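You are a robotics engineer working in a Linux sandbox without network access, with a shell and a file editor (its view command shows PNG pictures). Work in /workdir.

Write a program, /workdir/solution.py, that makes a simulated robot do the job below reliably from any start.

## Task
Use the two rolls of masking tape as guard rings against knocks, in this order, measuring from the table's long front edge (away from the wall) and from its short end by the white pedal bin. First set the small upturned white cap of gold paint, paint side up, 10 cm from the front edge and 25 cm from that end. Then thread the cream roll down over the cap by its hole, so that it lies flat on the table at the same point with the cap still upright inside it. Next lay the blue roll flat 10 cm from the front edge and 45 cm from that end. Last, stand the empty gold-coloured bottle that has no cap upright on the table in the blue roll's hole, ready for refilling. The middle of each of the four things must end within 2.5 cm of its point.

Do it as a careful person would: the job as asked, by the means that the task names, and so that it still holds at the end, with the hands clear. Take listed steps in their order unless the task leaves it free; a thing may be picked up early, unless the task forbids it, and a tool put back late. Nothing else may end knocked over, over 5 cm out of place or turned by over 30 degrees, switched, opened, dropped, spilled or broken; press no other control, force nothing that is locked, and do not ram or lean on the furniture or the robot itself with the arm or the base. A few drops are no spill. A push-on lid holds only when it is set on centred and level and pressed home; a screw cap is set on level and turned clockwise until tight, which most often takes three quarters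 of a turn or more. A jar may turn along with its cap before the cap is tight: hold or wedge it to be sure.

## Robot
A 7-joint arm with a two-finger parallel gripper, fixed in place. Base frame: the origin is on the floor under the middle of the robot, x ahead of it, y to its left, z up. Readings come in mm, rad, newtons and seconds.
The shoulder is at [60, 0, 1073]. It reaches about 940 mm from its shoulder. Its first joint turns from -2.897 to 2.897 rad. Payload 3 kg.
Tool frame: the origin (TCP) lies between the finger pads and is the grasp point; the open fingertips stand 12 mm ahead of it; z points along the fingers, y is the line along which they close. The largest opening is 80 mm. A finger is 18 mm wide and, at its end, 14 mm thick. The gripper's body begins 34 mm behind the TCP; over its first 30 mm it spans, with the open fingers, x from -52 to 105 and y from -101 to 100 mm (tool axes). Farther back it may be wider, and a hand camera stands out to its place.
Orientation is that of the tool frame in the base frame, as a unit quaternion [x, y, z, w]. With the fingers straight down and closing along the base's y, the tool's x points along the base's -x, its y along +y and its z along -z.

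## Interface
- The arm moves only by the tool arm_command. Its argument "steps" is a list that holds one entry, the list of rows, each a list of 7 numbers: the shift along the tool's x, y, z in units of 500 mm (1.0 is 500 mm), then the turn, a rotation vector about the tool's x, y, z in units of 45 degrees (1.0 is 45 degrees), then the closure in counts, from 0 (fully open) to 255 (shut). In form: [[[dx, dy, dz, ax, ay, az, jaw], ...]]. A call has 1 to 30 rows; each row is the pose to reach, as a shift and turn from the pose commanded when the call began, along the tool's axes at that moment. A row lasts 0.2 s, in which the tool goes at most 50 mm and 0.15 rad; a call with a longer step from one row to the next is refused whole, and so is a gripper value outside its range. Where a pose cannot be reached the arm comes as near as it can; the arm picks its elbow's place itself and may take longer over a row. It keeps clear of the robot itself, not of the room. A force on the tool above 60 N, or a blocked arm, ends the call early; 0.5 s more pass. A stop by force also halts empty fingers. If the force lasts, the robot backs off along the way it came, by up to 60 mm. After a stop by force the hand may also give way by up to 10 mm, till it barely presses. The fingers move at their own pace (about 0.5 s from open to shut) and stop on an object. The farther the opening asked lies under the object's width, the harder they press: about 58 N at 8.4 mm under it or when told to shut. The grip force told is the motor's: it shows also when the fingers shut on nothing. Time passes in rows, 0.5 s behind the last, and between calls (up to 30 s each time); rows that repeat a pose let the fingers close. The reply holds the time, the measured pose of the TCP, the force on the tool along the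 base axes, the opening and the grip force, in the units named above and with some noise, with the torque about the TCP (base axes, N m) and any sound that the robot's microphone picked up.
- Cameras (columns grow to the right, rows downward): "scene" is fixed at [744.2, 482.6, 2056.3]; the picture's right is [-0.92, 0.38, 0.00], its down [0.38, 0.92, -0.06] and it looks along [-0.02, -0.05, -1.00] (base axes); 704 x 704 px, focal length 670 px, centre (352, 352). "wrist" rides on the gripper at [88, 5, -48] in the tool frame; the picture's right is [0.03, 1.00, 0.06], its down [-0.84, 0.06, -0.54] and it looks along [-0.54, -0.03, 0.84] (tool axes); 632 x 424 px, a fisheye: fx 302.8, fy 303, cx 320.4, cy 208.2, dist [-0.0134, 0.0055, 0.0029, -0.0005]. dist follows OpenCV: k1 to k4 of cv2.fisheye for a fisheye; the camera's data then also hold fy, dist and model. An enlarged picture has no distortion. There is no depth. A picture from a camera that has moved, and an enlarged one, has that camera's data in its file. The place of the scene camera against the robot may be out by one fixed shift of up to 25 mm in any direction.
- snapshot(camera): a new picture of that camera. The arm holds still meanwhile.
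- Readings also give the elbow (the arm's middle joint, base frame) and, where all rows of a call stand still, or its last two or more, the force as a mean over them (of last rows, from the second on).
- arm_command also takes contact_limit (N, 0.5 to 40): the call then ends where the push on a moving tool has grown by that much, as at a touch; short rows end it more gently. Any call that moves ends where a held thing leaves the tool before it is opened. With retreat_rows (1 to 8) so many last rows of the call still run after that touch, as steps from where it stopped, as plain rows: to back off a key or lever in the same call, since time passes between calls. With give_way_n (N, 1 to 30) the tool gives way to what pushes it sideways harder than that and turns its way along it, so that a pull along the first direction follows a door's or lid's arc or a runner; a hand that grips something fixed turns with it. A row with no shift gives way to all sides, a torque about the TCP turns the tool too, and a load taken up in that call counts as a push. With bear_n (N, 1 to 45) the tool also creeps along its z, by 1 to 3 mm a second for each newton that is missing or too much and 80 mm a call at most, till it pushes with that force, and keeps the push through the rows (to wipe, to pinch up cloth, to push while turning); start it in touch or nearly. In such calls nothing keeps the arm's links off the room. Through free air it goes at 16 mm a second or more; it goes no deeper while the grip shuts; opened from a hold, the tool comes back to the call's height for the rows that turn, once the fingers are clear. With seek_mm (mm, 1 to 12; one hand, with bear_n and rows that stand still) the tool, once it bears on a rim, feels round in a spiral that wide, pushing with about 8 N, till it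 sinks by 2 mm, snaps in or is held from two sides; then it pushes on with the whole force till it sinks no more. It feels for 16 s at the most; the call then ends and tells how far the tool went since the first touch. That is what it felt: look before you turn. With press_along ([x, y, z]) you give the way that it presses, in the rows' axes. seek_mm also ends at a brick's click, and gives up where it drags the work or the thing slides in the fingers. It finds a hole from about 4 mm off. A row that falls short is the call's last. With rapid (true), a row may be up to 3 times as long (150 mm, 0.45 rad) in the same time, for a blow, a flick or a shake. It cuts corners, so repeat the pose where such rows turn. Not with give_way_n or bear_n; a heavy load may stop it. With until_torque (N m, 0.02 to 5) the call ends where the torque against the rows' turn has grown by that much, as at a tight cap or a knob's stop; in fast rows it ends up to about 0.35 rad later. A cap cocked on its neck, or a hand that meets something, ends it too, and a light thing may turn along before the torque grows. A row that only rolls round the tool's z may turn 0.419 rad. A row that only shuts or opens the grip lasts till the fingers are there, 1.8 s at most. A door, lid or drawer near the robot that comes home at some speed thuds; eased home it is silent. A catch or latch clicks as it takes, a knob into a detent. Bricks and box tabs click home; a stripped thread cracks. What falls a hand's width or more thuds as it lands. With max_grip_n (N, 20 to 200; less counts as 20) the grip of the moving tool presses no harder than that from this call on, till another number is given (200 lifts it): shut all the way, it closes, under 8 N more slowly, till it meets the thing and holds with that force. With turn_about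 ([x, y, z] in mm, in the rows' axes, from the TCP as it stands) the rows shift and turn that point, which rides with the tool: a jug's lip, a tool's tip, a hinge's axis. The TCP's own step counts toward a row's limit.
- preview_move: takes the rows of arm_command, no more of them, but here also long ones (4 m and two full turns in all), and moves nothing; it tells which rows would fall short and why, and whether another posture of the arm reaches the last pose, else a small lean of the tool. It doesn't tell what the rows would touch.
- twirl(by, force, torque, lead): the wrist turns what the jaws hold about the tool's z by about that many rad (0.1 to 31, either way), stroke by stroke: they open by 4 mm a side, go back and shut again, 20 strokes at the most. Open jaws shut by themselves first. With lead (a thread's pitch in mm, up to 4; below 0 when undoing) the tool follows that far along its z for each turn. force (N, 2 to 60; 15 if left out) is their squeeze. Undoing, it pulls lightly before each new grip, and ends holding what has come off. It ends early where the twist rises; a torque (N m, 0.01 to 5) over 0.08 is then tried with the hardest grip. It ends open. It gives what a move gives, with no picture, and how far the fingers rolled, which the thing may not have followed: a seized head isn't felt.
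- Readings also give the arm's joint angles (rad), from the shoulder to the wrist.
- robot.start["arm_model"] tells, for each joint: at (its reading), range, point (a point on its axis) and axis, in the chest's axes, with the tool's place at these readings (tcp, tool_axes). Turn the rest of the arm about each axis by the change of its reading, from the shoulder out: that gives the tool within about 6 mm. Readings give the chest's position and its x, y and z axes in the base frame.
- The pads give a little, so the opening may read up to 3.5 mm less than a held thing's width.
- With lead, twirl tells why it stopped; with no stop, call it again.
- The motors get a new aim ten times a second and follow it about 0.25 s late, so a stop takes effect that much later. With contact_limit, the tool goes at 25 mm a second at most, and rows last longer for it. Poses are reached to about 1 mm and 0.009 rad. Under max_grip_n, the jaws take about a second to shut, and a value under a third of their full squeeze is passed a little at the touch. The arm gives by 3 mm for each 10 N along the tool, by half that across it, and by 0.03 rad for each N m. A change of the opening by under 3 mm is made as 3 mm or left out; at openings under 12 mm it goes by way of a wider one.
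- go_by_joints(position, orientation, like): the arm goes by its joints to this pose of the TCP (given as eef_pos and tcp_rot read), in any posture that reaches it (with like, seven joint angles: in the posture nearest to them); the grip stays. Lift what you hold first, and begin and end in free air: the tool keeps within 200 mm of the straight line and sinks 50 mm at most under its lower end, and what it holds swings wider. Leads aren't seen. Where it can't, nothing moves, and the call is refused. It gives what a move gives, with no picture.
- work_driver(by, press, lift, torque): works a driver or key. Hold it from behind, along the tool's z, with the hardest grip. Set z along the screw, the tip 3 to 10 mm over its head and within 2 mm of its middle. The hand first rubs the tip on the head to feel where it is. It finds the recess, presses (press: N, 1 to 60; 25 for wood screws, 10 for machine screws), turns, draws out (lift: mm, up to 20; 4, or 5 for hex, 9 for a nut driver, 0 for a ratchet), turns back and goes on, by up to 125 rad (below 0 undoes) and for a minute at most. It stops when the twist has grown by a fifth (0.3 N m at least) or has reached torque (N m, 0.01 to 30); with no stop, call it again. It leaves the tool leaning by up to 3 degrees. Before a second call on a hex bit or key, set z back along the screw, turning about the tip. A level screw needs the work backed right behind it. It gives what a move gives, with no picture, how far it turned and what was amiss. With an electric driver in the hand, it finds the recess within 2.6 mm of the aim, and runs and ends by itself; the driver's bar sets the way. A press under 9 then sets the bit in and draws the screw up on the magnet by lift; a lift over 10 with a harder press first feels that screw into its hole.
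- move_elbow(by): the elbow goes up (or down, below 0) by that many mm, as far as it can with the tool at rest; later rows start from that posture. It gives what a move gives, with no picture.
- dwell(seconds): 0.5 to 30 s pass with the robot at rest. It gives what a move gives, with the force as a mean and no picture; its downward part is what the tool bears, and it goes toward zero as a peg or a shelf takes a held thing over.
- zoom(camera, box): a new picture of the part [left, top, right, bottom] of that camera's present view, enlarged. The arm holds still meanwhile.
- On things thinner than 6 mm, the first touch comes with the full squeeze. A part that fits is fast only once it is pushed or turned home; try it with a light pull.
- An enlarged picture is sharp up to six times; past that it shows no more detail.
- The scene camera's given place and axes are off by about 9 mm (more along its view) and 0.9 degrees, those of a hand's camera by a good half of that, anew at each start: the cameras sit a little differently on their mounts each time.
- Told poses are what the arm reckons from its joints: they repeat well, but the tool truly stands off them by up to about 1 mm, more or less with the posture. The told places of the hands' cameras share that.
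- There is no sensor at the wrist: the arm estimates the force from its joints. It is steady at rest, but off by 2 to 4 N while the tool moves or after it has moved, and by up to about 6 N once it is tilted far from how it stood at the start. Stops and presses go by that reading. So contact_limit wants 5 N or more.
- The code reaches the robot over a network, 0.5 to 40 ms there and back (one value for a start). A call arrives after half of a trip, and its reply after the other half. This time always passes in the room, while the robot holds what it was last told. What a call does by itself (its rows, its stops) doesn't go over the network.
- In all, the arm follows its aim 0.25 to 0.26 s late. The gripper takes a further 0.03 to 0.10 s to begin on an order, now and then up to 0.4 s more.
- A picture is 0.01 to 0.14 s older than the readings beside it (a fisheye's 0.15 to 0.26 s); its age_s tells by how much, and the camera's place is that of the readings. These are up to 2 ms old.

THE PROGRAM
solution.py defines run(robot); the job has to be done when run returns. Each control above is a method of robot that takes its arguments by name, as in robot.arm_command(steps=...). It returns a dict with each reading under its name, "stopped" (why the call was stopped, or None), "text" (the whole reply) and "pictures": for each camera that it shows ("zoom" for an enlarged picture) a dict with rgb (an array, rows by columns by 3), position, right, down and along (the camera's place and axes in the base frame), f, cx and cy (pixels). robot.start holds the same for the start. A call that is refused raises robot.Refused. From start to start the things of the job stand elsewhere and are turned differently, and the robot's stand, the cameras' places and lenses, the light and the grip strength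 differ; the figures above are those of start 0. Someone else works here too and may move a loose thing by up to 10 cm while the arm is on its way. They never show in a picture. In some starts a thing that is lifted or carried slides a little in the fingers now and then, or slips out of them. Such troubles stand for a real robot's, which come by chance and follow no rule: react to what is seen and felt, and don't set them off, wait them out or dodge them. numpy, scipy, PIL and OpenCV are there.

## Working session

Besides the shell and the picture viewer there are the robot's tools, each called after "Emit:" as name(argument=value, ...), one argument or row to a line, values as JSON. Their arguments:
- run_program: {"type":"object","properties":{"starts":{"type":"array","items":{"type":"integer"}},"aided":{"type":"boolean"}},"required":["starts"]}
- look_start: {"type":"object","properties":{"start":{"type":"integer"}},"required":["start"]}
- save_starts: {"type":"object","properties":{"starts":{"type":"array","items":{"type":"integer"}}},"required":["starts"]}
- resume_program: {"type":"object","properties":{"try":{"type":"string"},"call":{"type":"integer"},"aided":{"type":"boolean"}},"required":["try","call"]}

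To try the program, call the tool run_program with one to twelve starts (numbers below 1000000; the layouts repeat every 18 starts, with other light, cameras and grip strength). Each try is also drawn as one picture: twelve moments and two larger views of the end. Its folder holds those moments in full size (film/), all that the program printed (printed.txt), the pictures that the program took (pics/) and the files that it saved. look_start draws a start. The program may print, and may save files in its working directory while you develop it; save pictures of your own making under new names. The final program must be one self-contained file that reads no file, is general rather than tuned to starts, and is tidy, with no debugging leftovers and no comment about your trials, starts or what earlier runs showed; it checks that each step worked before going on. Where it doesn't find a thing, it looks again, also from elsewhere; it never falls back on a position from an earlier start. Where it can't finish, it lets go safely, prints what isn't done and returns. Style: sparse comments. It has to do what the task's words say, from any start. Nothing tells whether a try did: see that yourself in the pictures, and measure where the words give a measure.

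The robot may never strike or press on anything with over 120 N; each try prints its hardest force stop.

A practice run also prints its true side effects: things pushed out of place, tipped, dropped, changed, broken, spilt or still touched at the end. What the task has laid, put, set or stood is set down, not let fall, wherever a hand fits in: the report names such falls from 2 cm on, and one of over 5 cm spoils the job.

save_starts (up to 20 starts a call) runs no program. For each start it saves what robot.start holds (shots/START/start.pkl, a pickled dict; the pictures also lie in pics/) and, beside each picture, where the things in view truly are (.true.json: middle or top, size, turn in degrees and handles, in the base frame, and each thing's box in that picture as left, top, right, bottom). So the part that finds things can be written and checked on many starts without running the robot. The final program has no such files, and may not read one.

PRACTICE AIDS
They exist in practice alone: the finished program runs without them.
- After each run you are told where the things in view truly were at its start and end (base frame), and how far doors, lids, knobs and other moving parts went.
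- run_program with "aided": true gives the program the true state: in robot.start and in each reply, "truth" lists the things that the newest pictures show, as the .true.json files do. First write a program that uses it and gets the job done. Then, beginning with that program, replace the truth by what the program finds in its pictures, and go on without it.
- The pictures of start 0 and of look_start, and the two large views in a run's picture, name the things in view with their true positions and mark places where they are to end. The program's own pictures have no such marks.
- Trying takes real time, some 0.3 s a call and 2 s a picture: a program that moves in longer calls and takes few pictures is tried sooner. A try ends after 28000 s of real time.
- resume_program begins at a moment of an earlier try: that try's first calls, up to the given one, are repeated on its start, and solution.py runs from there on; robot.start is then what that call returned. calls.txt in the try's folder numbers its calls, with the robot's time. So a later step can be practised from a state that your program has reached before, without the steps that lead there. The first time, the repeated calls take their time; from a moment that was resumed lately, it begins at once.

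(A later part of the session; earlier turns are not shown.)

```bash
cd /workdir; cat shots/3/pics/000_scene.true.json; echo; python3 -c "
import pickle,json,numpy as np
for i in range(18):
    d=pickle.load(open(f'shots/{i}/start.pkl','rb'))
    s=d['pictures']['scene']; w=d['pictures']['wrist']
    print(i,d['eef_pos'],d['tcp_rot'], w['f'],np.round(w['position']-d['eef_pos']),np.round(w['along'],2),w['rgb'].shape[:2])
    o=[]
    for t in json.load(open(f'shots/{i}/pics/000_scene.true.json'))['things']:
        if 'stick' in t['name'] or 'brush' in t['name'] or 'size' not in t: continue
        o.append(t['name'][:4]+str([int(a) for a in t.get('centre',t.get('top'))]).replace(' ','')+str([int(a) for a in t['size'][1:]]).replace(' ','')+(str(t['yaw']) if 'strip' in t['name'] else ''))
    print('    ',' '.join(o))
from PIL import Image
ims=[pickle.load(open(f'shots/{i}/start.pkl','rb'))['pictures']['wrist']['rgb'] for i in range(1,10)]
Image.fromarray(np.vstack([np.hstack(ims[k*3:k*3+3]) for k in range(3)])).save(f'v/w.png')
"
```

```text
{"time_s": 0.0, "things": [{"name": "upturned cap of gold paint", "centre": [544.0, 460.0, 771.0], "size": [33.0, 33.0, 19.0], "yaw": 50.0, "tilt": 0, "foot_top_z": [761.0, 780.0], "box": [286, 237, 304, 255]}, {"name": "bare front strip", "top": [846.0, 437.0, 761.0], "size": [1100.0, 240.0], "yaw": 0.0}, {"name": "masking tape", "centre": [163.0, 528.0, 774.0], "size": [117.0, 117.0, 26.0], "yaw": -44.0, "tilt": 0, "foot_top_z": [761.0, 787.0], "box": [228, 101, 282, 144]}, {"name": "masking tape", "centre": [757.0, 434.0, 774.0], "size": [117.0, 117.0, 26.0], "yaw": -33.0, "tilt": 0, "foot_top_z": [761.0, 787.0], "box": [294, 299, 363, 362]}, {"name": "empty uncapped paint bottle", "centre": [384.0, 528.0, 809.0], "size": [37.0, 37.0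, 96.0], "yaw": -87.0, "tilt": 0, "foot_top_z": [761.0, 857.0], "box": [283, 146, 304, 193]}, {"name": "wooden stir stick", "centre": [254.0, 608.0, 762.0], "size": [114.0, 10.0, 2.0], "yaw": -2.0, "tilt": 0, "foot_top_z": [761.0, 763.0], "box": [294, 124, 317, 156]}, {"name": "turntable plate", "centre": [477.0, 681.0, 804.0], "handles": [[447.0, 604.0, 805.0]], "moves": "turns", "axis": [0.0, 0.0, 1.0], "pivot": [477.0, 681.0, 801.0], "now": 0.0, "shut_open": [0.0, 360.0], "box": [340, 148, 425, 208]}, {"name": "stubby yellow brush", "centre": [153.0, 636.0, 768.0], "size": [140.0, 13.0, 13.0], "yaw": -6.0, "tilt": 0, "foot_top_z": [761.0, 774.0], "box": [288, 91, 309, 128]}, {"name": "turntable stand", "centre": [477.0, 681.0, 778.0], "size": [120.0, 120.0, 34.0], "yaw": -22.0, "tilt": 0, "foot_top_z": [761.0, 795.0], "box": [354, 200, 408, 214]}, {"name": "white mixing cup", "centre": [598.0, 618.0, 778.0], "size": [50.0, 49.0, 33.0], "yaw": -7.0, "tilt": 0, "foot_top_z": [761.0, 794.0], "box": [368, 221, 394, 249]}, {"name": "fine black brush", "centre": [227.0, 715.0, 764.0], "size": [180.0, 6.0, 6.0], "yaw": -5.0, "tilt": 1, "foot_top_z": [759.0, 769.0], "box": [331, 97, 359, 143]}, {"name": "wide red brush", "centre": [214.0, 758.0, 766.0], "size": [200.0, 11.0, 11.0], "yaw": 3.0, "tilt": 2, "foot_top_z": [758.0, 775.0], "box": [337, 87, 383, 134]}]}
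0 [47.4, 395.9, 1055.0] [0.0, 1.0, -0.001, 0.001] 302.8 [-89.   6.  48.] [ 0.54 -0.03 -0.84] (424, 632)
     uptu[448,531,767][33,19] bare[855,471,758][240]3.0 mask[296,513,771][114,26] mask[738,466,771][114,26] empt[613,551,806][37,96]
1 [472.4, 288.9, 1052.8] [0.0, 1.0, 0.0, 0.0] 351.1 [-94.   1.  48.] [ 0.56  0.07 -0.83] (424, 632)
     uptu[356,549,766][33,19] bare[781,441,756][240]3.0 mask[81,472,769][116,26] mask[477,419,769][116,26] empt[689,533,804][37,96]
2 [445.1, 11.4, 993.7] [0.0, 1.0, 0.0, 0.0] 321.9 [-88.   4.  47.] [ 0.51 -0.03 -0.86] (424, 632)
     uptu[488,476,764][33,19] bare[883,408,755][240]2.0 mask[138,451,768][119,26] mask[674,392,768][119,26] empt[601,501,803][37,96]
3 [343.9, 395.1, 991.6] [0.0, 1.0, 0.0, 0.0] 334.7 [-90.   3.  47.] [ 0.63 -0.01 -0.78] (424, 632)
     uptu[544,460,771][33,19] bare[846,437,761][240]0.0 mask[163,528,774][117,26] mask[757,434,774][117,26] empt[384,528,809][37,96] turn[477,681,778][120,34] whit[598,618,778][49,33]
4 [405.9, 30.3, 1033.7] [0.0, 1.0, 0.0, -0.001] 335.3 [-87.  -4.  47.] [ 0.61 -0.03 -0.79] (424, 632)
     uptu[469,530,775][33,19] bare[796,479,766][240]3.0 mask[158,556,779][114,25] mask[668,519,779][114,25] empt[530,553,814][37,96]
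5 [139.8, 531.6, 995.8] [-0.001, 1.0, 0.0, 0.0] 311.3 [-93.   0.  46.] [ 0.49 -0.03 -0.87] (424, 632)
     uptu[620,351,767][33,19] bare[903,419,758][240]-2.0 mask[270,502,771][119,27] mask[834,435,771][119,27] empt[567,542,806][37,96] sand[234,870,773][62,30]
6 [297.2, 337.2, 970.7] [-0.001, 1.0, 0.0, 0.0] 310.0 [-88.  -2.  43.] [ 0.62  0.04 -0.78] (424, 632)
     uptu[412,470,764][33,19] bare[808,412,755][240]1.0 mask[104,505,768][115,26] mask[499,419,768][115,26] empt[619,519,803][37,96] turn[440,647,772][120,34] whit[601,592,771][49,33]
7 [420.3, 366.7, 1030.9] [-0.001, 1.0, 0.0, 0.0] 336.6 [-84.   7.  44.] [ 0.59 -0.03 -0.8 ] (424, 632)
     uptu[400,426,761][33,19] bare[828,466,752][240]4.0 mask[170,494,764][111,25] mask[511,484,764][111,25] empt[740,555,799][37,96] turn[447,688,769][120,34]
8 [400.1, -218.9, 995.2] [0.0, 1.0, 0.0, 0.0] 340.1 [-89.  -1.  47.] [ 0.57 -0.06 -0.82] (424, 632)
     uptu[750,-138,777][33,19] bare[900,-413,767][240]-51.0 mask[560,177,780][111,25] mask[865,-240,780][111,25] empt[754,-67,815][37,96]
9 [270.6, 481.3, 989.3] [0.0, 1.0, 0.0, 0.0] 325.9 [-88.  -0.  47.] [ 0.51 -0.05 -0.86] (424, 632)
     uptu[477,421,775][33,19] bare[868,461,766][240]2.0 mask[213,517,778][113,25] mask[616,466,778][113,25] empt[339,557,813][37,96] turn[482,688,783][120,34] blue[403,805,782][49,33]
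10 [349.4, 437.5, 1048.9] [-0.001, 1.0, -0.001, 0.001] 328.7 [-88.  -3.  44.] [ 0.63 -0.02 -0.78] (424, 632)
     uptu[447,471,779][33,19] bare[760,451,769][240]6.0 mask[56,448,782][117,26] mask[597,500,782][117,26] empt[601,355,817][37,96] turn[359,645,786][120,34] whit[532,645,786][49,33] gold[489,800,861][31,15] rins[371,793,814][74,90]
11 [538.5, -32.3, 1006.5] [-0.001, 1.0, 0.0, -0.001] 334.1 [-86.   6.  46.] [ 0.55  0.03 -0.84] (424, 632)
     uptu[547,417,776][33,19] bare[815,421,766][240]2.0 mask[189,489,778][107,24] mask[716,422,778][107,24] empt[618,530,814][37,96]
12 [490.0, 229.9, 970.4] [0.0, 1.0, 0.0, 0.0] 317.2 [-95.   1.  48.] [ 0.55 -0.01 -0.83] (424, 632)
     uptu[567,349,776][33,19] bare[857,412,767][240]-2.0 mask[173,491,779][108,24] mask[708,376,779][108,24] empt[411,369,815][37,96]
13 [457.1, 84.4, 964.7] [0.0, 1.0, 0.0, 0.0] 325.5 [-93.   2.  48.] [ 0.59  0.07 -0.81] (424, 632)
     uptu[359,472,769][33,19] bare[782,520,759][240]5.0 mask[247,552,772][117,26] mask[788,516,772][117,26] empt[349,581,807][37,96]
14 [281.9, 472.3, 1014.3] [0.001, 1.0, 0.0, 0.0] 315.3 [-89.  -2.  46.] [ 0.51 -0.04 -0.86] (424, 632)
     uptu[598,344,774][33,19] bare[874,342,765][240]-2.0 mask[244,453,777][110,25] mask[797,364,777][110,25] empt[383,473,813][37,96] turn[518,608,782][120,34] whit[607,535,782][49,33] blue[448,780,782][49,33] rins[543,731,810][74,90] sand[170,821,780][62,30]
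15 [422.0, -47.1, 1038.4] [0.001, 1.0, 0.0, 0.0] 325.3 [-87.  -1.  48.] [ 0.52 -0.03 -0.85] (424, 632)
     uptu[621,353,770][33,19] bare[901,352,761][240]-5.0 mask[222,489,773][105,23] mask[768,393,773][105,23] empt[446,510,809][37,96]
16 [438.7, 207.9, 1001.5] [0.0, 1.0, 0.0, 0.0] 348.5 [-85.  -1.  43.] [ 0.57 -0.07 -0.82] (424, 632)
     uptu[547,591,763][33,19] bare[824,504,754][240]6.0 mask[135,517,765][104,23] mask[525,483,765][104,23] empt[685,593,801][37,96]
17 [97.1, 523.7, 1004.6] [-0.001, 1.0, 0.002, -0.001] 324.9 [-87.   3.  48.] [ 0.5  -0.05 -0.86] (424, 632)
     uptu[392,516,779][33,19] bare[814,393,770][240]-1.0 mask[264,479,782][107,24] mask[787,399,782][107,24] empt[460,531,818][37,96] sand[145,841,785][62,30] turn[435,635,787][120,34] blue[368,762,786][49,33]
```

View /workdir/v/w.png

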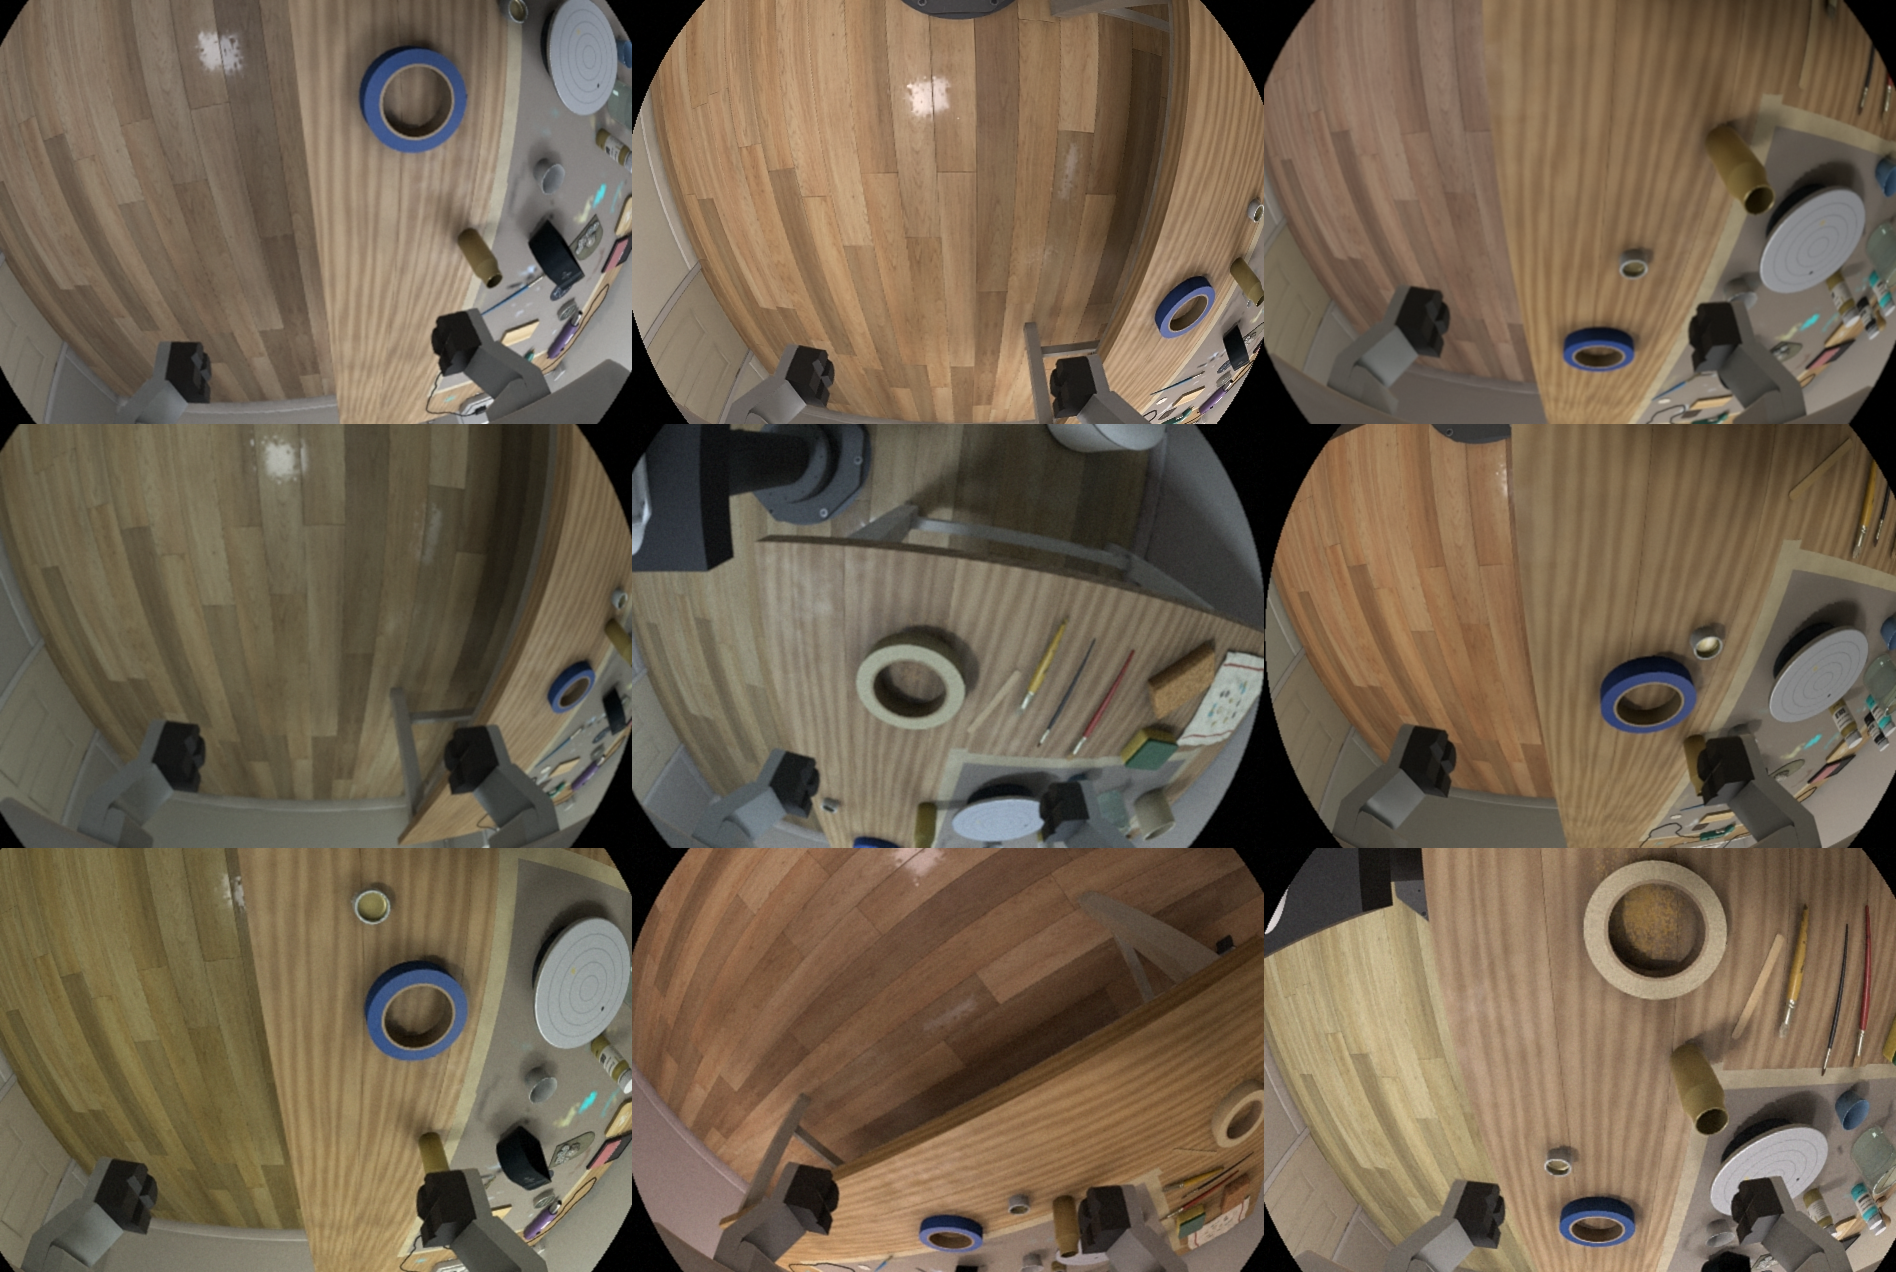

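```bash
cd /workdir; cat > probe1.py <<'EOF'
import numpy as np, pickle, time
from scipy.spatial.transform import Rotation as Rot
DOWN=np.diag([-1.,1,-1])
def ori(yaw,pitch=0): return Rot.from_euler('z',yaw).as_matrix()@DOWN@Rot.from_euler('y',pitch).as_matrix()
class A:
    def __init__(s,r): s.r=r; s.take(r.start); s.jaw=0
    def take(s,o): s.o=o; s.p=np.array(o['eef_pos']); s.R=Rot.from_quat(o['tcp_rot']).as_matrix(); return o
    def go(s,p,R=None,step=45,**k):
        R=s.R if R is None else R
        while True:
            d=s.R.T@(np.array(p)-s.p); w=Rot.from_matrix(s.R.T@R).as_rotvec()
            n=int(max(1,np.ceil(max(np.linalg.norm(d)/step,np.linalg.norm(w)/.14))))
            rows=[[*(d*i/n/500),*(w*i/n/(np.pi/4)),s.jaw] for i in range(1,n+1)]
            o=s.take(s.r.arm_command(steps=[[[float(a) for a in r] for r in rows[:30]]],**k))
            if n<=30 or o['stopped']: return o
def proj(c,p):
    d=np.array(p)-c['position']; x,y,z=d@c['right'],d@c['down'],d@c['along']
    if c.get('model')=='fisheye':
        r=np.hypot(x,y); t=np.arctan2(r,z); return c['cx']+c['f']*t*x/r, c['cy']+c['f']*t*y/r
    return c['cx']+c['f']*x/z,c['cy']+c['f']*y/z
def run(robot):
    a=A(robot); T=robot.start['truth']; print(T)
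    sc=robot.start['pictures']['scene']
    def zoom(cam,c,p,h):
        u,v=proj(c,p); o=robot.zoom(camera=cam,box=[int(u-h),int(v-h),int(u+h),int(v+h)]); return o
    o=a.go([450,300,1100],ori(0)); print(o['text'],o.keys(),o['pictures'].keys())
    d=sc['position']-a.p; az=np.arctan2(d[1],d[0]); el=np.arctan2(d[2],np.hypot(*d[:2]))
    tilt=Rot.from_rotvec(el*np.array([np.sin(az),-np.cos(az),0])).as_matrix()
    for y in (az,az+np.pi/2,az+np.pi):
        o=a.go(a.p,tilt@ori(y)); print(o['text'])
        o=zoom('scene',sc,a.p-a.R[:,2]*70,110); print(o['text'],{k:(v if k!='rgb' else v.shape) for k,v in o['pictures']['zoom'].items()})
    a.go([450,300,1100],ori(az+np.pi/2)); a.go([450,300,1000],ori(1.0))
    o=robot.preview_move(steps=[[[-.5,0,0,0,0,0,0],[-1,0,0,0,0,0,0],[0,0,0,0,0,3,0],[0,0,0,0,0,4,0]]]); print(o)
    a.go([560,470,900],ori(1.0,-.2))
    o=robot.snapshot(camera='wrist'); print(o['text']); c=o['pictures']['wrist']
    th=T if isinstance(T,list) else T['things']
    for t in th:
        if any(k in t['name'] for k in ('upturned','empty')):
            zoom('scene',sc,t['centre'],45)
            try: zoom('wrist',c,t['centre'],70)
            except Exception as e: print(e)
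    zoom('scene',sc,[499,419,768],45)
EOF
cp probe1.py solution.py
```

```text
(no output)
```

Emit:
run_program(
  starts=[6],
  aided=true,
)

```text
start 6: the program ran to its end; ended at 17 s after 17 calls; force stops 0; side effects: none; picture: runs/002_start6/film.png
truly, at the start (base frame, mm): upturned cap of gold paint middle [412.0, 470.0, 764.0], turned 143.0 degrees; bare front strip top [808.0, 412.0, 755.0], turned 1.0 degrees; masking tape middle [104.0, 505.0, 768.0], turned 27.0 degrees; masking tape middle [499.0, 419.0, 768.0], turned -88.0 degrees; empty uncapped paint bottle middle [619.0, 519.0, 803.0], turned -59.0 degrees; wooden stir stick middle [199.0, 559.0, 756.0], turned -39.0 degrees; stubby yellow brush middle [215.0, 639.0, 761.0], turned 4.0 degrees; turntable plate middle [440.0, 647.0, 798.0], turned to 0.0 degrees (shut 0.0, open 360.0); turntable stand middle [440.0, 647.0, 772.0], turned 10.0 degrees; fine black brush middle [172.0, 680.0, 758.0], turned 0.0 degrees; white mixing cup middle [601.0, 592.0, 771.0], turned -54.0 degrees
truly, at the end (base frame, mm): upturned cap of gold paint middle [412.0, 470.0, 764.0], turned 143.0 degrees; bare front strip top [808.0, 412.0, 755.0], turned 1.0 degrees; masking tape middle [104.0, 505.0, 768.0], turned 27.0 degrees; masking tape middle [499.0, 419.0, 768.0], turned -88.0 degrees; empty uncapped paint bottle middle [619.0, 519.0, 803.0], turned -59.0 degrees; white mixing cup middle [601.0, 592.0, 771.0], turned -54.0 degrees; turntable plate middle [440.0, 647.0, 798.0], turned to 0.0 degrees (shut 0.0, open 360.0); turntable stand middle [440.0, 647.0, 772.0], turned 10.0 degrees; black timer case middle [757.0, 682.0, 801.0], turned -38.0 degrees; gold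 paint bottle cap middle [546.0, 790.0, 847.0], turned -31.0 degrees; gold paint bottle middle [546.0, 790.0, 803.0], turned -31.0 degrees; wooden stir stick middle [199.0, 559.0, 756.0], turned -39.0 degrees; stubby yellow brush middle [215.0, 639.0, 761.0], turned 4.0 degrees; blue mixing cup middle [375.0, 816.0, 771.0], turned 49.0 degrees; rinse jar middle [466.0, 862.0, 800.0], turned -38.0 degrees
truly, parts that move: turntable plate turns from 0 (shut) to 360 (open) degrees: 0 at the start, 0 to 0 on the way, 0 at the end
y': 835.2, 'age_s': 0.128, 'rgb': (704, 704, 3)}
t: 10.7
eef_pos: [449.9, 300.1, 1099.7]
tcp_rot: [0.929, -0.299, 0.206, 0.068]
wrist_force: [-1.1, -2.1, -1.0]
ft_torque: [0.2, 0.0, 0.25]
opening: 79.9
gripper_force: 0.1
joint angles: [0.962, -0.222, -0.159, 2.278, -0.538, 1.086, -1.456]
elbow: [75.9, 0.8, 1399.0]
joints allow a turn about the tool's z of: [3.491, -2.269]
chest position: [-0.1, 0.1, 1072.9]
chest axes: [[1.0, 0.0, 0.0], [0.0, 1.0, 0.0], [0.0, 0.0, 1.0]]
3.20 times; it has an f, cx and cy of its own {'position': array([1311. , -322.3, 1590.3]), 'right': array([0.806 , 0.5919, 0.    ]), 'down': array([ 0.3619, -0.4928, -0.7913]), 'along': array([-0.4684,  0.6378, -0.6114]), 'f': 1753.0, 'cx': 896.0, 'cy': 835.2, 'age_s': 0.068, 'rgb': (704, 704, 3)}
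{'stopped': None, 'text': 'would fall short: row 2, 3 (row 2: the arm is stretched; short by 185.0 mm and 0.0 rad; another posture of the arm reaches the last pose)', 'would fall short': 'row 2, 3 (row 2: the arm is stretched; short by 185.0 mm and 0.0 rad; another posture of the arm reaches the last pose)', 'truth': [{'name': 'upturned cap of gold paint', 'centre': [412.0, 470.0, 764.0], 'size': [33.0, 33.0, 19.0], 'yaw': 143.0, 'tilt': 0, 'foot_top_z': [755.0, 774.0]}, {'name': 'bare front strip', 'top': [808.0, 412.0, 755.0], 'size': [1100.0, 240.0], 'yaw': 1.0}, {'name': 'masking tape', 'centre': [104.0, 505.0, 768.0], 'size': [115.0, 115.0, 26.0], 'yaw': 27.0, 'tilt': 0, 'foot_top_z': [755.0, 781.0]}, {'name': 'masking tape', 'centre': [499.0, 419.0, 768.0], 'size': [115.0, 115.0, 26.0], 'yaw': -88.0, 'tilt': 0, 'foot_top_z': [755.0, 781.0]}, {'name': 'empty uncapped paint bottle', 'centre': [619.0, 519.0, 803.0], 'size': [37.0, 37.0, 96.0], 'yaw': -59.0, 'tilt': 0, 'foot_top_z': [755.0, 851.0]}, {'name': 'white mixing cup', 'centre': [601.0, 592.0, 771.0], 'size': [50.0, 49.0, 33.0], 'yaw': -54.0, 'tilt': 0, 'foot_top_z': [755.0, 788.0]}, {'name': 'turntable plate', 'centre': [440.0, 647.0, 798.0], 'handles': [[454.0, 565.0, 799.0]], 'moves': 'turns', 'axis': [0.0, 0.0, 1.0], 'pivot': [440.0, 647.0, 795.0], 'now': 0.0, 'shut_open': [0.0, 360.0]}, {'name': 'turntable stand', 'centre': [440.0, 647.0, 772.0], 'size': [120.0, 120.0, 34.0], 'yaw': 10.0, 'tilt': 0, 'foot_top_z': [755.0, 789.0]}, {'name': 'wooden stir stick', 'centre': [199.0, 559.0, 756.0], 'size': [114.0, 10.0, 2.0], 'yaw': -39.0, 'tilt': 0, 'foot_top_z': [755.0, 757.0]}], 'pictures': {}}
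taken
-51 is not a number from 0 to 424
```

```bash
cd /workdir; ls runs/002_start6 runs/002_start6/pics; cat runs/002_start6/calls.txt | cut -c1-200; sed -n 2,16p runs/002_start6/printed.txt | cut -c1-600
cat > mont.py <<'EOF'
import sys,numpy as np
from PIL import Image
def mont(ims,out,cols,h):
    ims=[Image.open(i).convert('RGB') if isinstance(i,str) else Image.fromarray(i).convert('RGB') for i in ims]
    ims=[i.resize((round(i.width*h/i.height),h),Image.LANCZOS) for i in ims]
    w=max(i.width for i in ims); rows=-(-len(ims)//cols)
    o=Image.new('RGB',(w*cols,h*rows))
    for k,i in enumerate(ims): o.paste(i,(k%cols*w,k//cols*h))
    o.save(out)
if __name__=='__main__': mont(sys.argv[4:],sys.argv[1],int(sys.argv[2]),int(sys.argv[3]))
EOF
python3 mont.py v/a.png 4 480 runs/002_start6/pics/*zoom*.png
```

```text
runs/002_start6:
calls.txt
film
film.png
pics
printed.txt
solution.py

runs/002_start6/pics:
000_scene.json
000_scene.png
000_wrist.json
000_wrist.png
003_zoom.json
003_zoom.png
006_zoom.json
006_zoom.png
008_zoom.json
008_zoom.png
014_wrist.json
014_wrist.png
015_zoom.json
015_zoom.png
016_zoom.json
016_zoom.png
017_zoom.json
017_zoom.png
018_zoom.json
018_zoom.png
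1 2.3 s arm_command
2 4.8 s arm_command
3 4.8 s zoom
4 7.7 s arm_command
5 7.7 s zoom
6 10.7 s arm_command
7 10.7 s zoom
8 13.6 s arm_command
9 14.8 s arm_command
10 14.8 s preview_move
11 16.5 s arm_command
12 16.5 s snapshot
13 16.5 s zoom
14 16.6 s zoom
15 16.6 s zoom
16 16.6 s zoom
t: 2.3
eef_pos: [449.6, 300.4, 1100.5]
tcp_rot: [-0.001, 1.0, 0.0, 0.0]
wrist_force: [1.0, -1.7, -0.7]
ft_torque: [0.13, 0.05, 0.11]
opening: 79.9
gripper_force: 0.0
joint angles: [0.805, -0.19, -0.14, 2.204, -0.03, 1.126, 0.679]
elbow: [82.8, 6.9, 1398.9]
joints allow a turn about the tool's z of: [1.396, -4.363]
chest position: [-0.1, 0.1, 1072.9]
chest axes: [[1.0, 0.0, 0.0], [0.0, 1.0, 0.0], [0.0, 0.0, 1.0]] dict_keys(['stopped', 'text', 't', 'eef_pos', 'tcp_rot', 'wrist_force', 'ft_torque', 'opening', 'gripper_force', 'joint angles', 'elbow', "joints allow a turn about the tool's z of", 'chest position', 'chest axes', 'truth', 'pictures']) dict_keys([])
t: 4.8
eef_pos: [450.0, 299.3, 1099.9]
tcp_rot: [0.301, 0.929, -0.065, 0.206]
```

View /workdir/v/a.png

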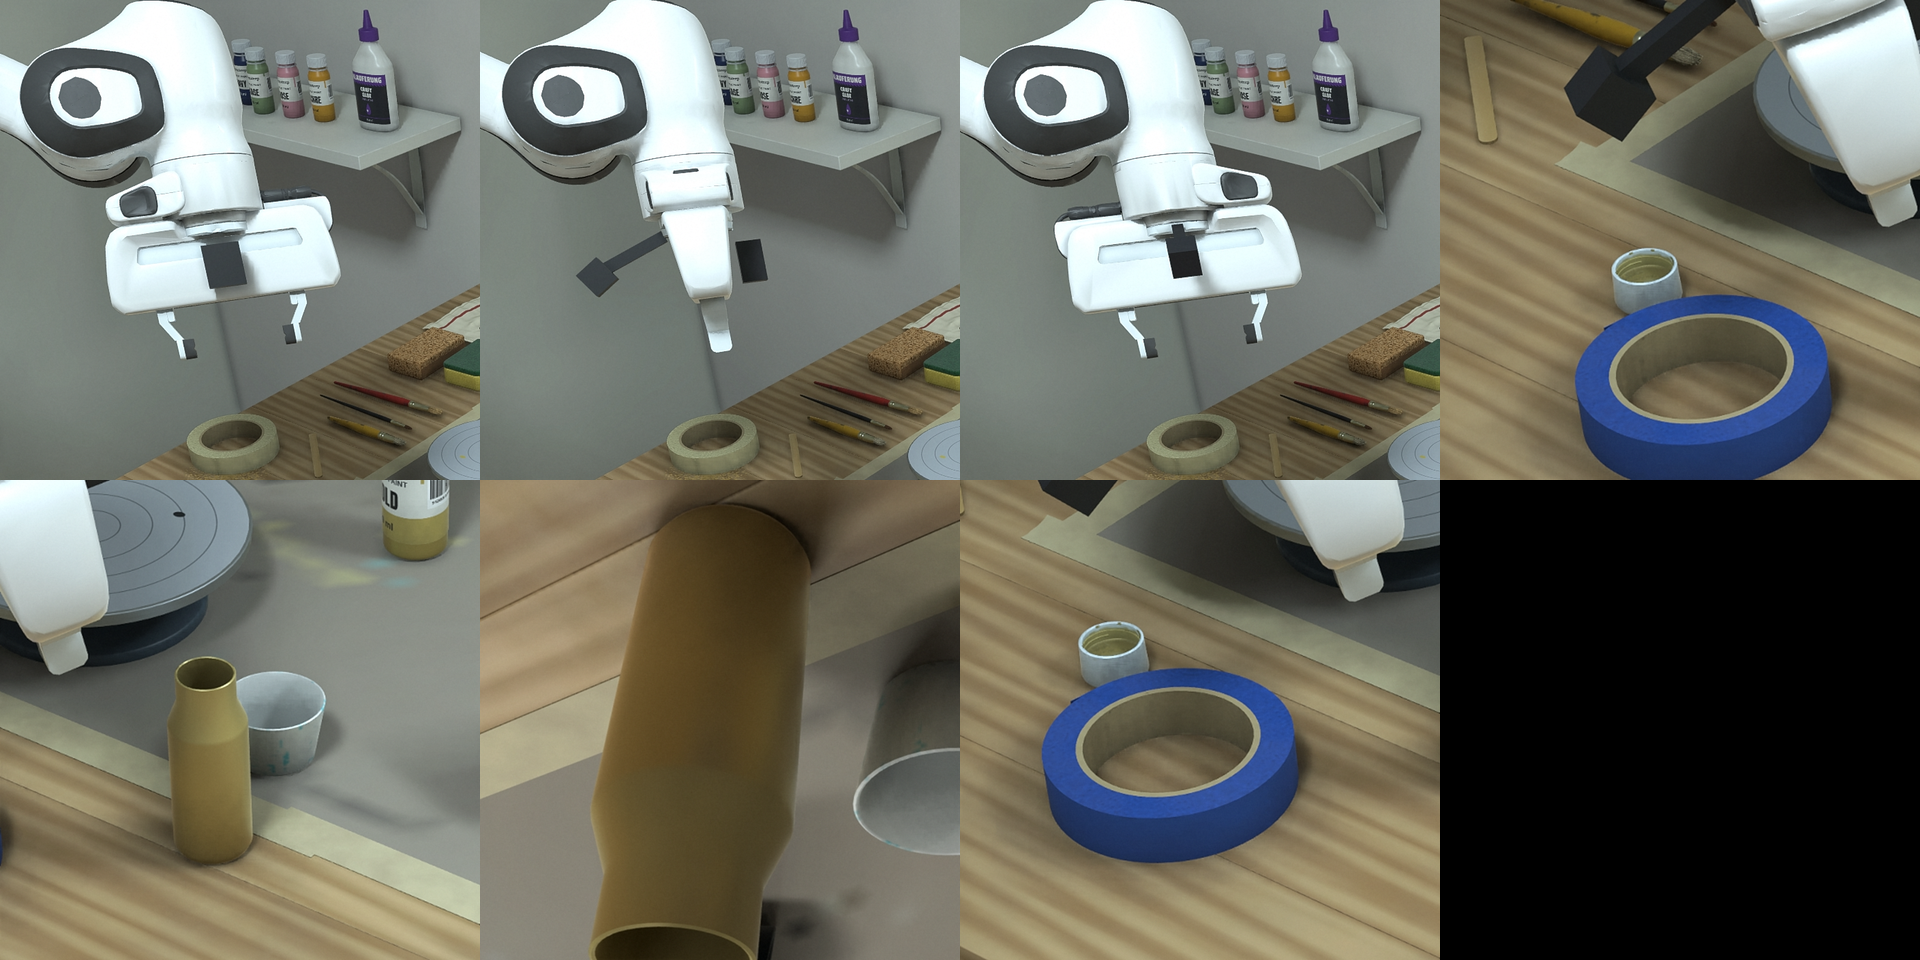

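```bash
cd /workdir; cat > t1.py <<'EOF'
import json,numpy as np,cv2
from PIL import Image
from scipy.spatial.transform import Rotation as Rot
from mont import mont
import re
def load(n):
    c=json.load(open(f'runs/002_start6/pics/{n}.json')); c={k:np.array(v) for k,v in c.items()}; c['rgb']=np.array(Image.open(f'runs/002_start6/pics/{n}.png').convert('RGB')); return c
def plane(c,o,a,b,ra,rb,s,grid=10):
    A,B=np.meshgrid(np.arange(*ra,1/s),np.arange(*rb,1/s)); P=o+A[...,None]*a+B[...,None]*b-c['position']
    u=c['cx']+c['f']*(P@c['right'])/(P@c['along']); v=c['cy']+c['f']*(P@c['down'])/(P@c['along'])
    im=cv2.remap(c['rgb'],u.astype('f4')-.5,v.astype('f4')-.5,cv2.INTER_CUBIC)
    for x in range(ra[0],ra[1],grid):
        for y in range(rb[0],rb[1],grid):
            cv2.circle(im,(int((x-ra[0])*s),int((y-rb[0])*s)),2,(255,0,0) if x*y else (0,255,0),-1)
    return im
q=re.findall(r'tcp_rot: (\[.*\])',open('runs/002_start6/printed.txt').read())
ims=[]
R=Rot.from_quat(eval(q[1])).as_matrix(); ims.append(plane(load('003_zoom'),np.array([450,299.3,1099.9]),R[:,1],R[:,2],(-120,120),(-170,30),3))
R=Rot.from_quat(eval(q[2])).as_matrix(); ims.append(plane(load('006_zoom'),np.array([450,300,1099.9]),R[:,0],R[:,2],(-120,120),(-170,30),3))
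c=load('016_zoom'); ims.append(plane(c,np.array([619,519,755.]),c['right'],np.array([0,0,-1.]),(-60,60),(-120,20),5))
mont(ims,'v/a.png',3,560)
EOF
python3 t1.py
```

```text
(no output)
```

View /workdir/v/a.png

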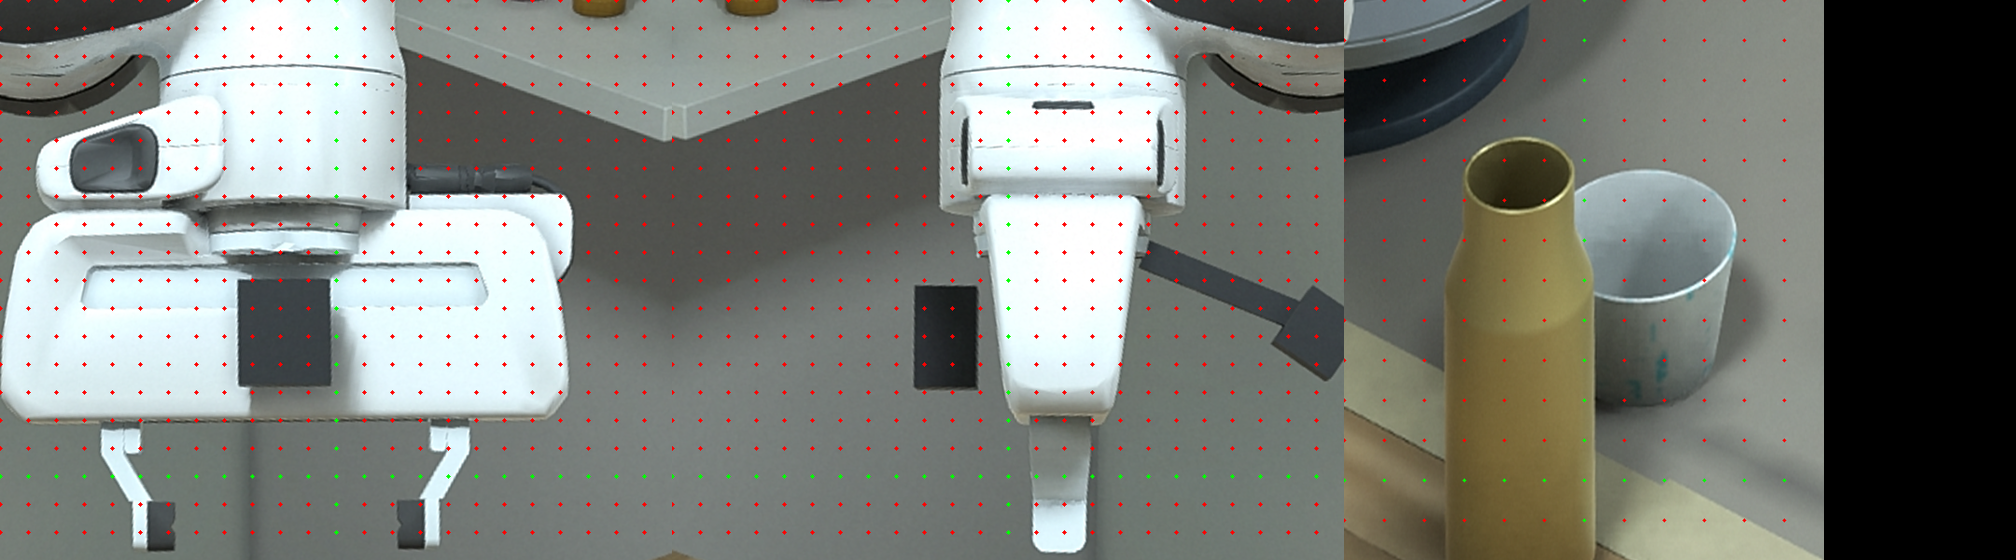

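```bash
cd /workdir; cat > probe2.py <<'EOF'
import numpy as np, pickle, time
from scipy.spatial.transform import Rotation as Rot
DOWN=np.diag([-1.,1,-1]); SH=np.array([60.,0])
def unit(a): return np.array([np.cos(a),np.sin(a)])
def azim(p): return np.arctan2(p[1]-SH[1],p[0]-SH[0])
def ori(yaw,lean=(0,0)): return Rot.from_rotvec([lean[1],-lean[0],0]).as_matrix()@Rot.from_euler('z',yaw).as_matrix()@DOWN
def split(R,p):
    z=R[:,2]; h=np.hypot(z[0],z[1]); lean=z[:2]/max(h,1e-9)*np.arctan2(h,-z[2])
    M=Rot.from_rotvec([lean[1],-lean[0],0]).as_matrix().T@R@DOWN
    yaw=np.arctan2(M[1,0],M[0,0]); mid=azim(p)+.785
    return mid+(yaw-mid+np.pi)%(2*np.pi)-np.pi,lean
class A:
    def __init__(s,r):
        s.r=r; s.take(r.start); s.jaw=0; c=r.start['pictures']['wrist']
        s.eye=s.R.T@(c['position']-s.p); al=s.R.T@c['along']; s.pitch=np.arctan2(-al[0],al[2])
    def take(s,o): s.o=o; s.p=np.array(o['eef_pos']); s.R=Rot.from_quat(o['tcp_rot']).as_matrix(); return o
    def go(s,p,R):
        p=np.array(p,float); y0,l0=split(s.R,s.p); y1,l1=split(R,p); p0=s.p
        n=int(max(2,np.ceil(max(np.linalg.norm(p-p0)/44,(abs(y1-y0)+np.linalg.norm(l1-l0))/.13))))
        path=[(p0+(p-p0)*t,ori(y0+(y1-y0)*t,l0+(l1-l0)*t)) for t in np.arange(1,n+1)/n]; path+=path[-1:]*2
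        for k in range(0,len(path),30):
            rows=[[*(s.R.T@(q-s.p)/500),*(Rot.from_matrix(s.R.T@M).as_rotvec()/(np.pi/4)),s.jaw] for q,M in path[k:k+30]]
            o=s.take(s.r.arm_command(steps=[[[float(a) for a in r] for r in rows]]))
            if o['stopped']: print(o['stopped'])
        e=np.linalg.norm(s.p-p)
        if e>3: print('short',e,p,o['joint angles'])
    def look(s,eye,at,yaw):
        eye=np.array(eye); d=np.array(at)-eye; h=np.hypot(d[0],d[1])
        lean=d[:2]/max(h,1e-6)*np.arctan2(h,-d[2])-unit(yaw)*(s.pitch-.12)
        R=ori(yaw,lean); s.go(eye-R@s.eye,R)
        o=s.r.snapshot(camera='wrist'); return dict(pic=o['pictures']['wrist'],p=s.p,R=s.R,truth=o['truth'],q=s.o['joint angles'],opening=s.o['opening'])
def run(robot):
    a=A(robot); T=robot.start['truth']
    blue=[t for t in T if t['name']=='masking tape'][-1]['centre']; az=azim(blue)
    V=[]
    for k in range(6):
        b=az+np.radians(-12+17*k); r=(520,340)[k%2]
        V.append(a.look([*(SH+r*unit(b)),1200],[*(SH+(r*.5+260)*unit(b)),760],b+(.0,.9,0,-.6,.0,.6)[k]))
    st=[t for t in T if 'strip' in t['name']][0]; th=np.radians(st['yaw']); ex,ey=unit(th),unit(th+np.pi/2); c=np.array(st['top'][:2])-780*ex-125*ey
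    for u,v,tu,tv,dy in((-40,120,40,100,0),(200,170,200,90,-1.4),(330,-40,380,130,.6),(520,140,600,120,1.5)):
        e=c+u*ex+v*ey; V.append(a.look([*e,1080],[*(c+tu*ex+tv*ey),760],azim(e)+dy))
    pickle.dump(dict(start=robot.start,views=V),open('survey.pkl','wb'))
EOF
cp probe2.py solution.py
```

```text
(no output)
```

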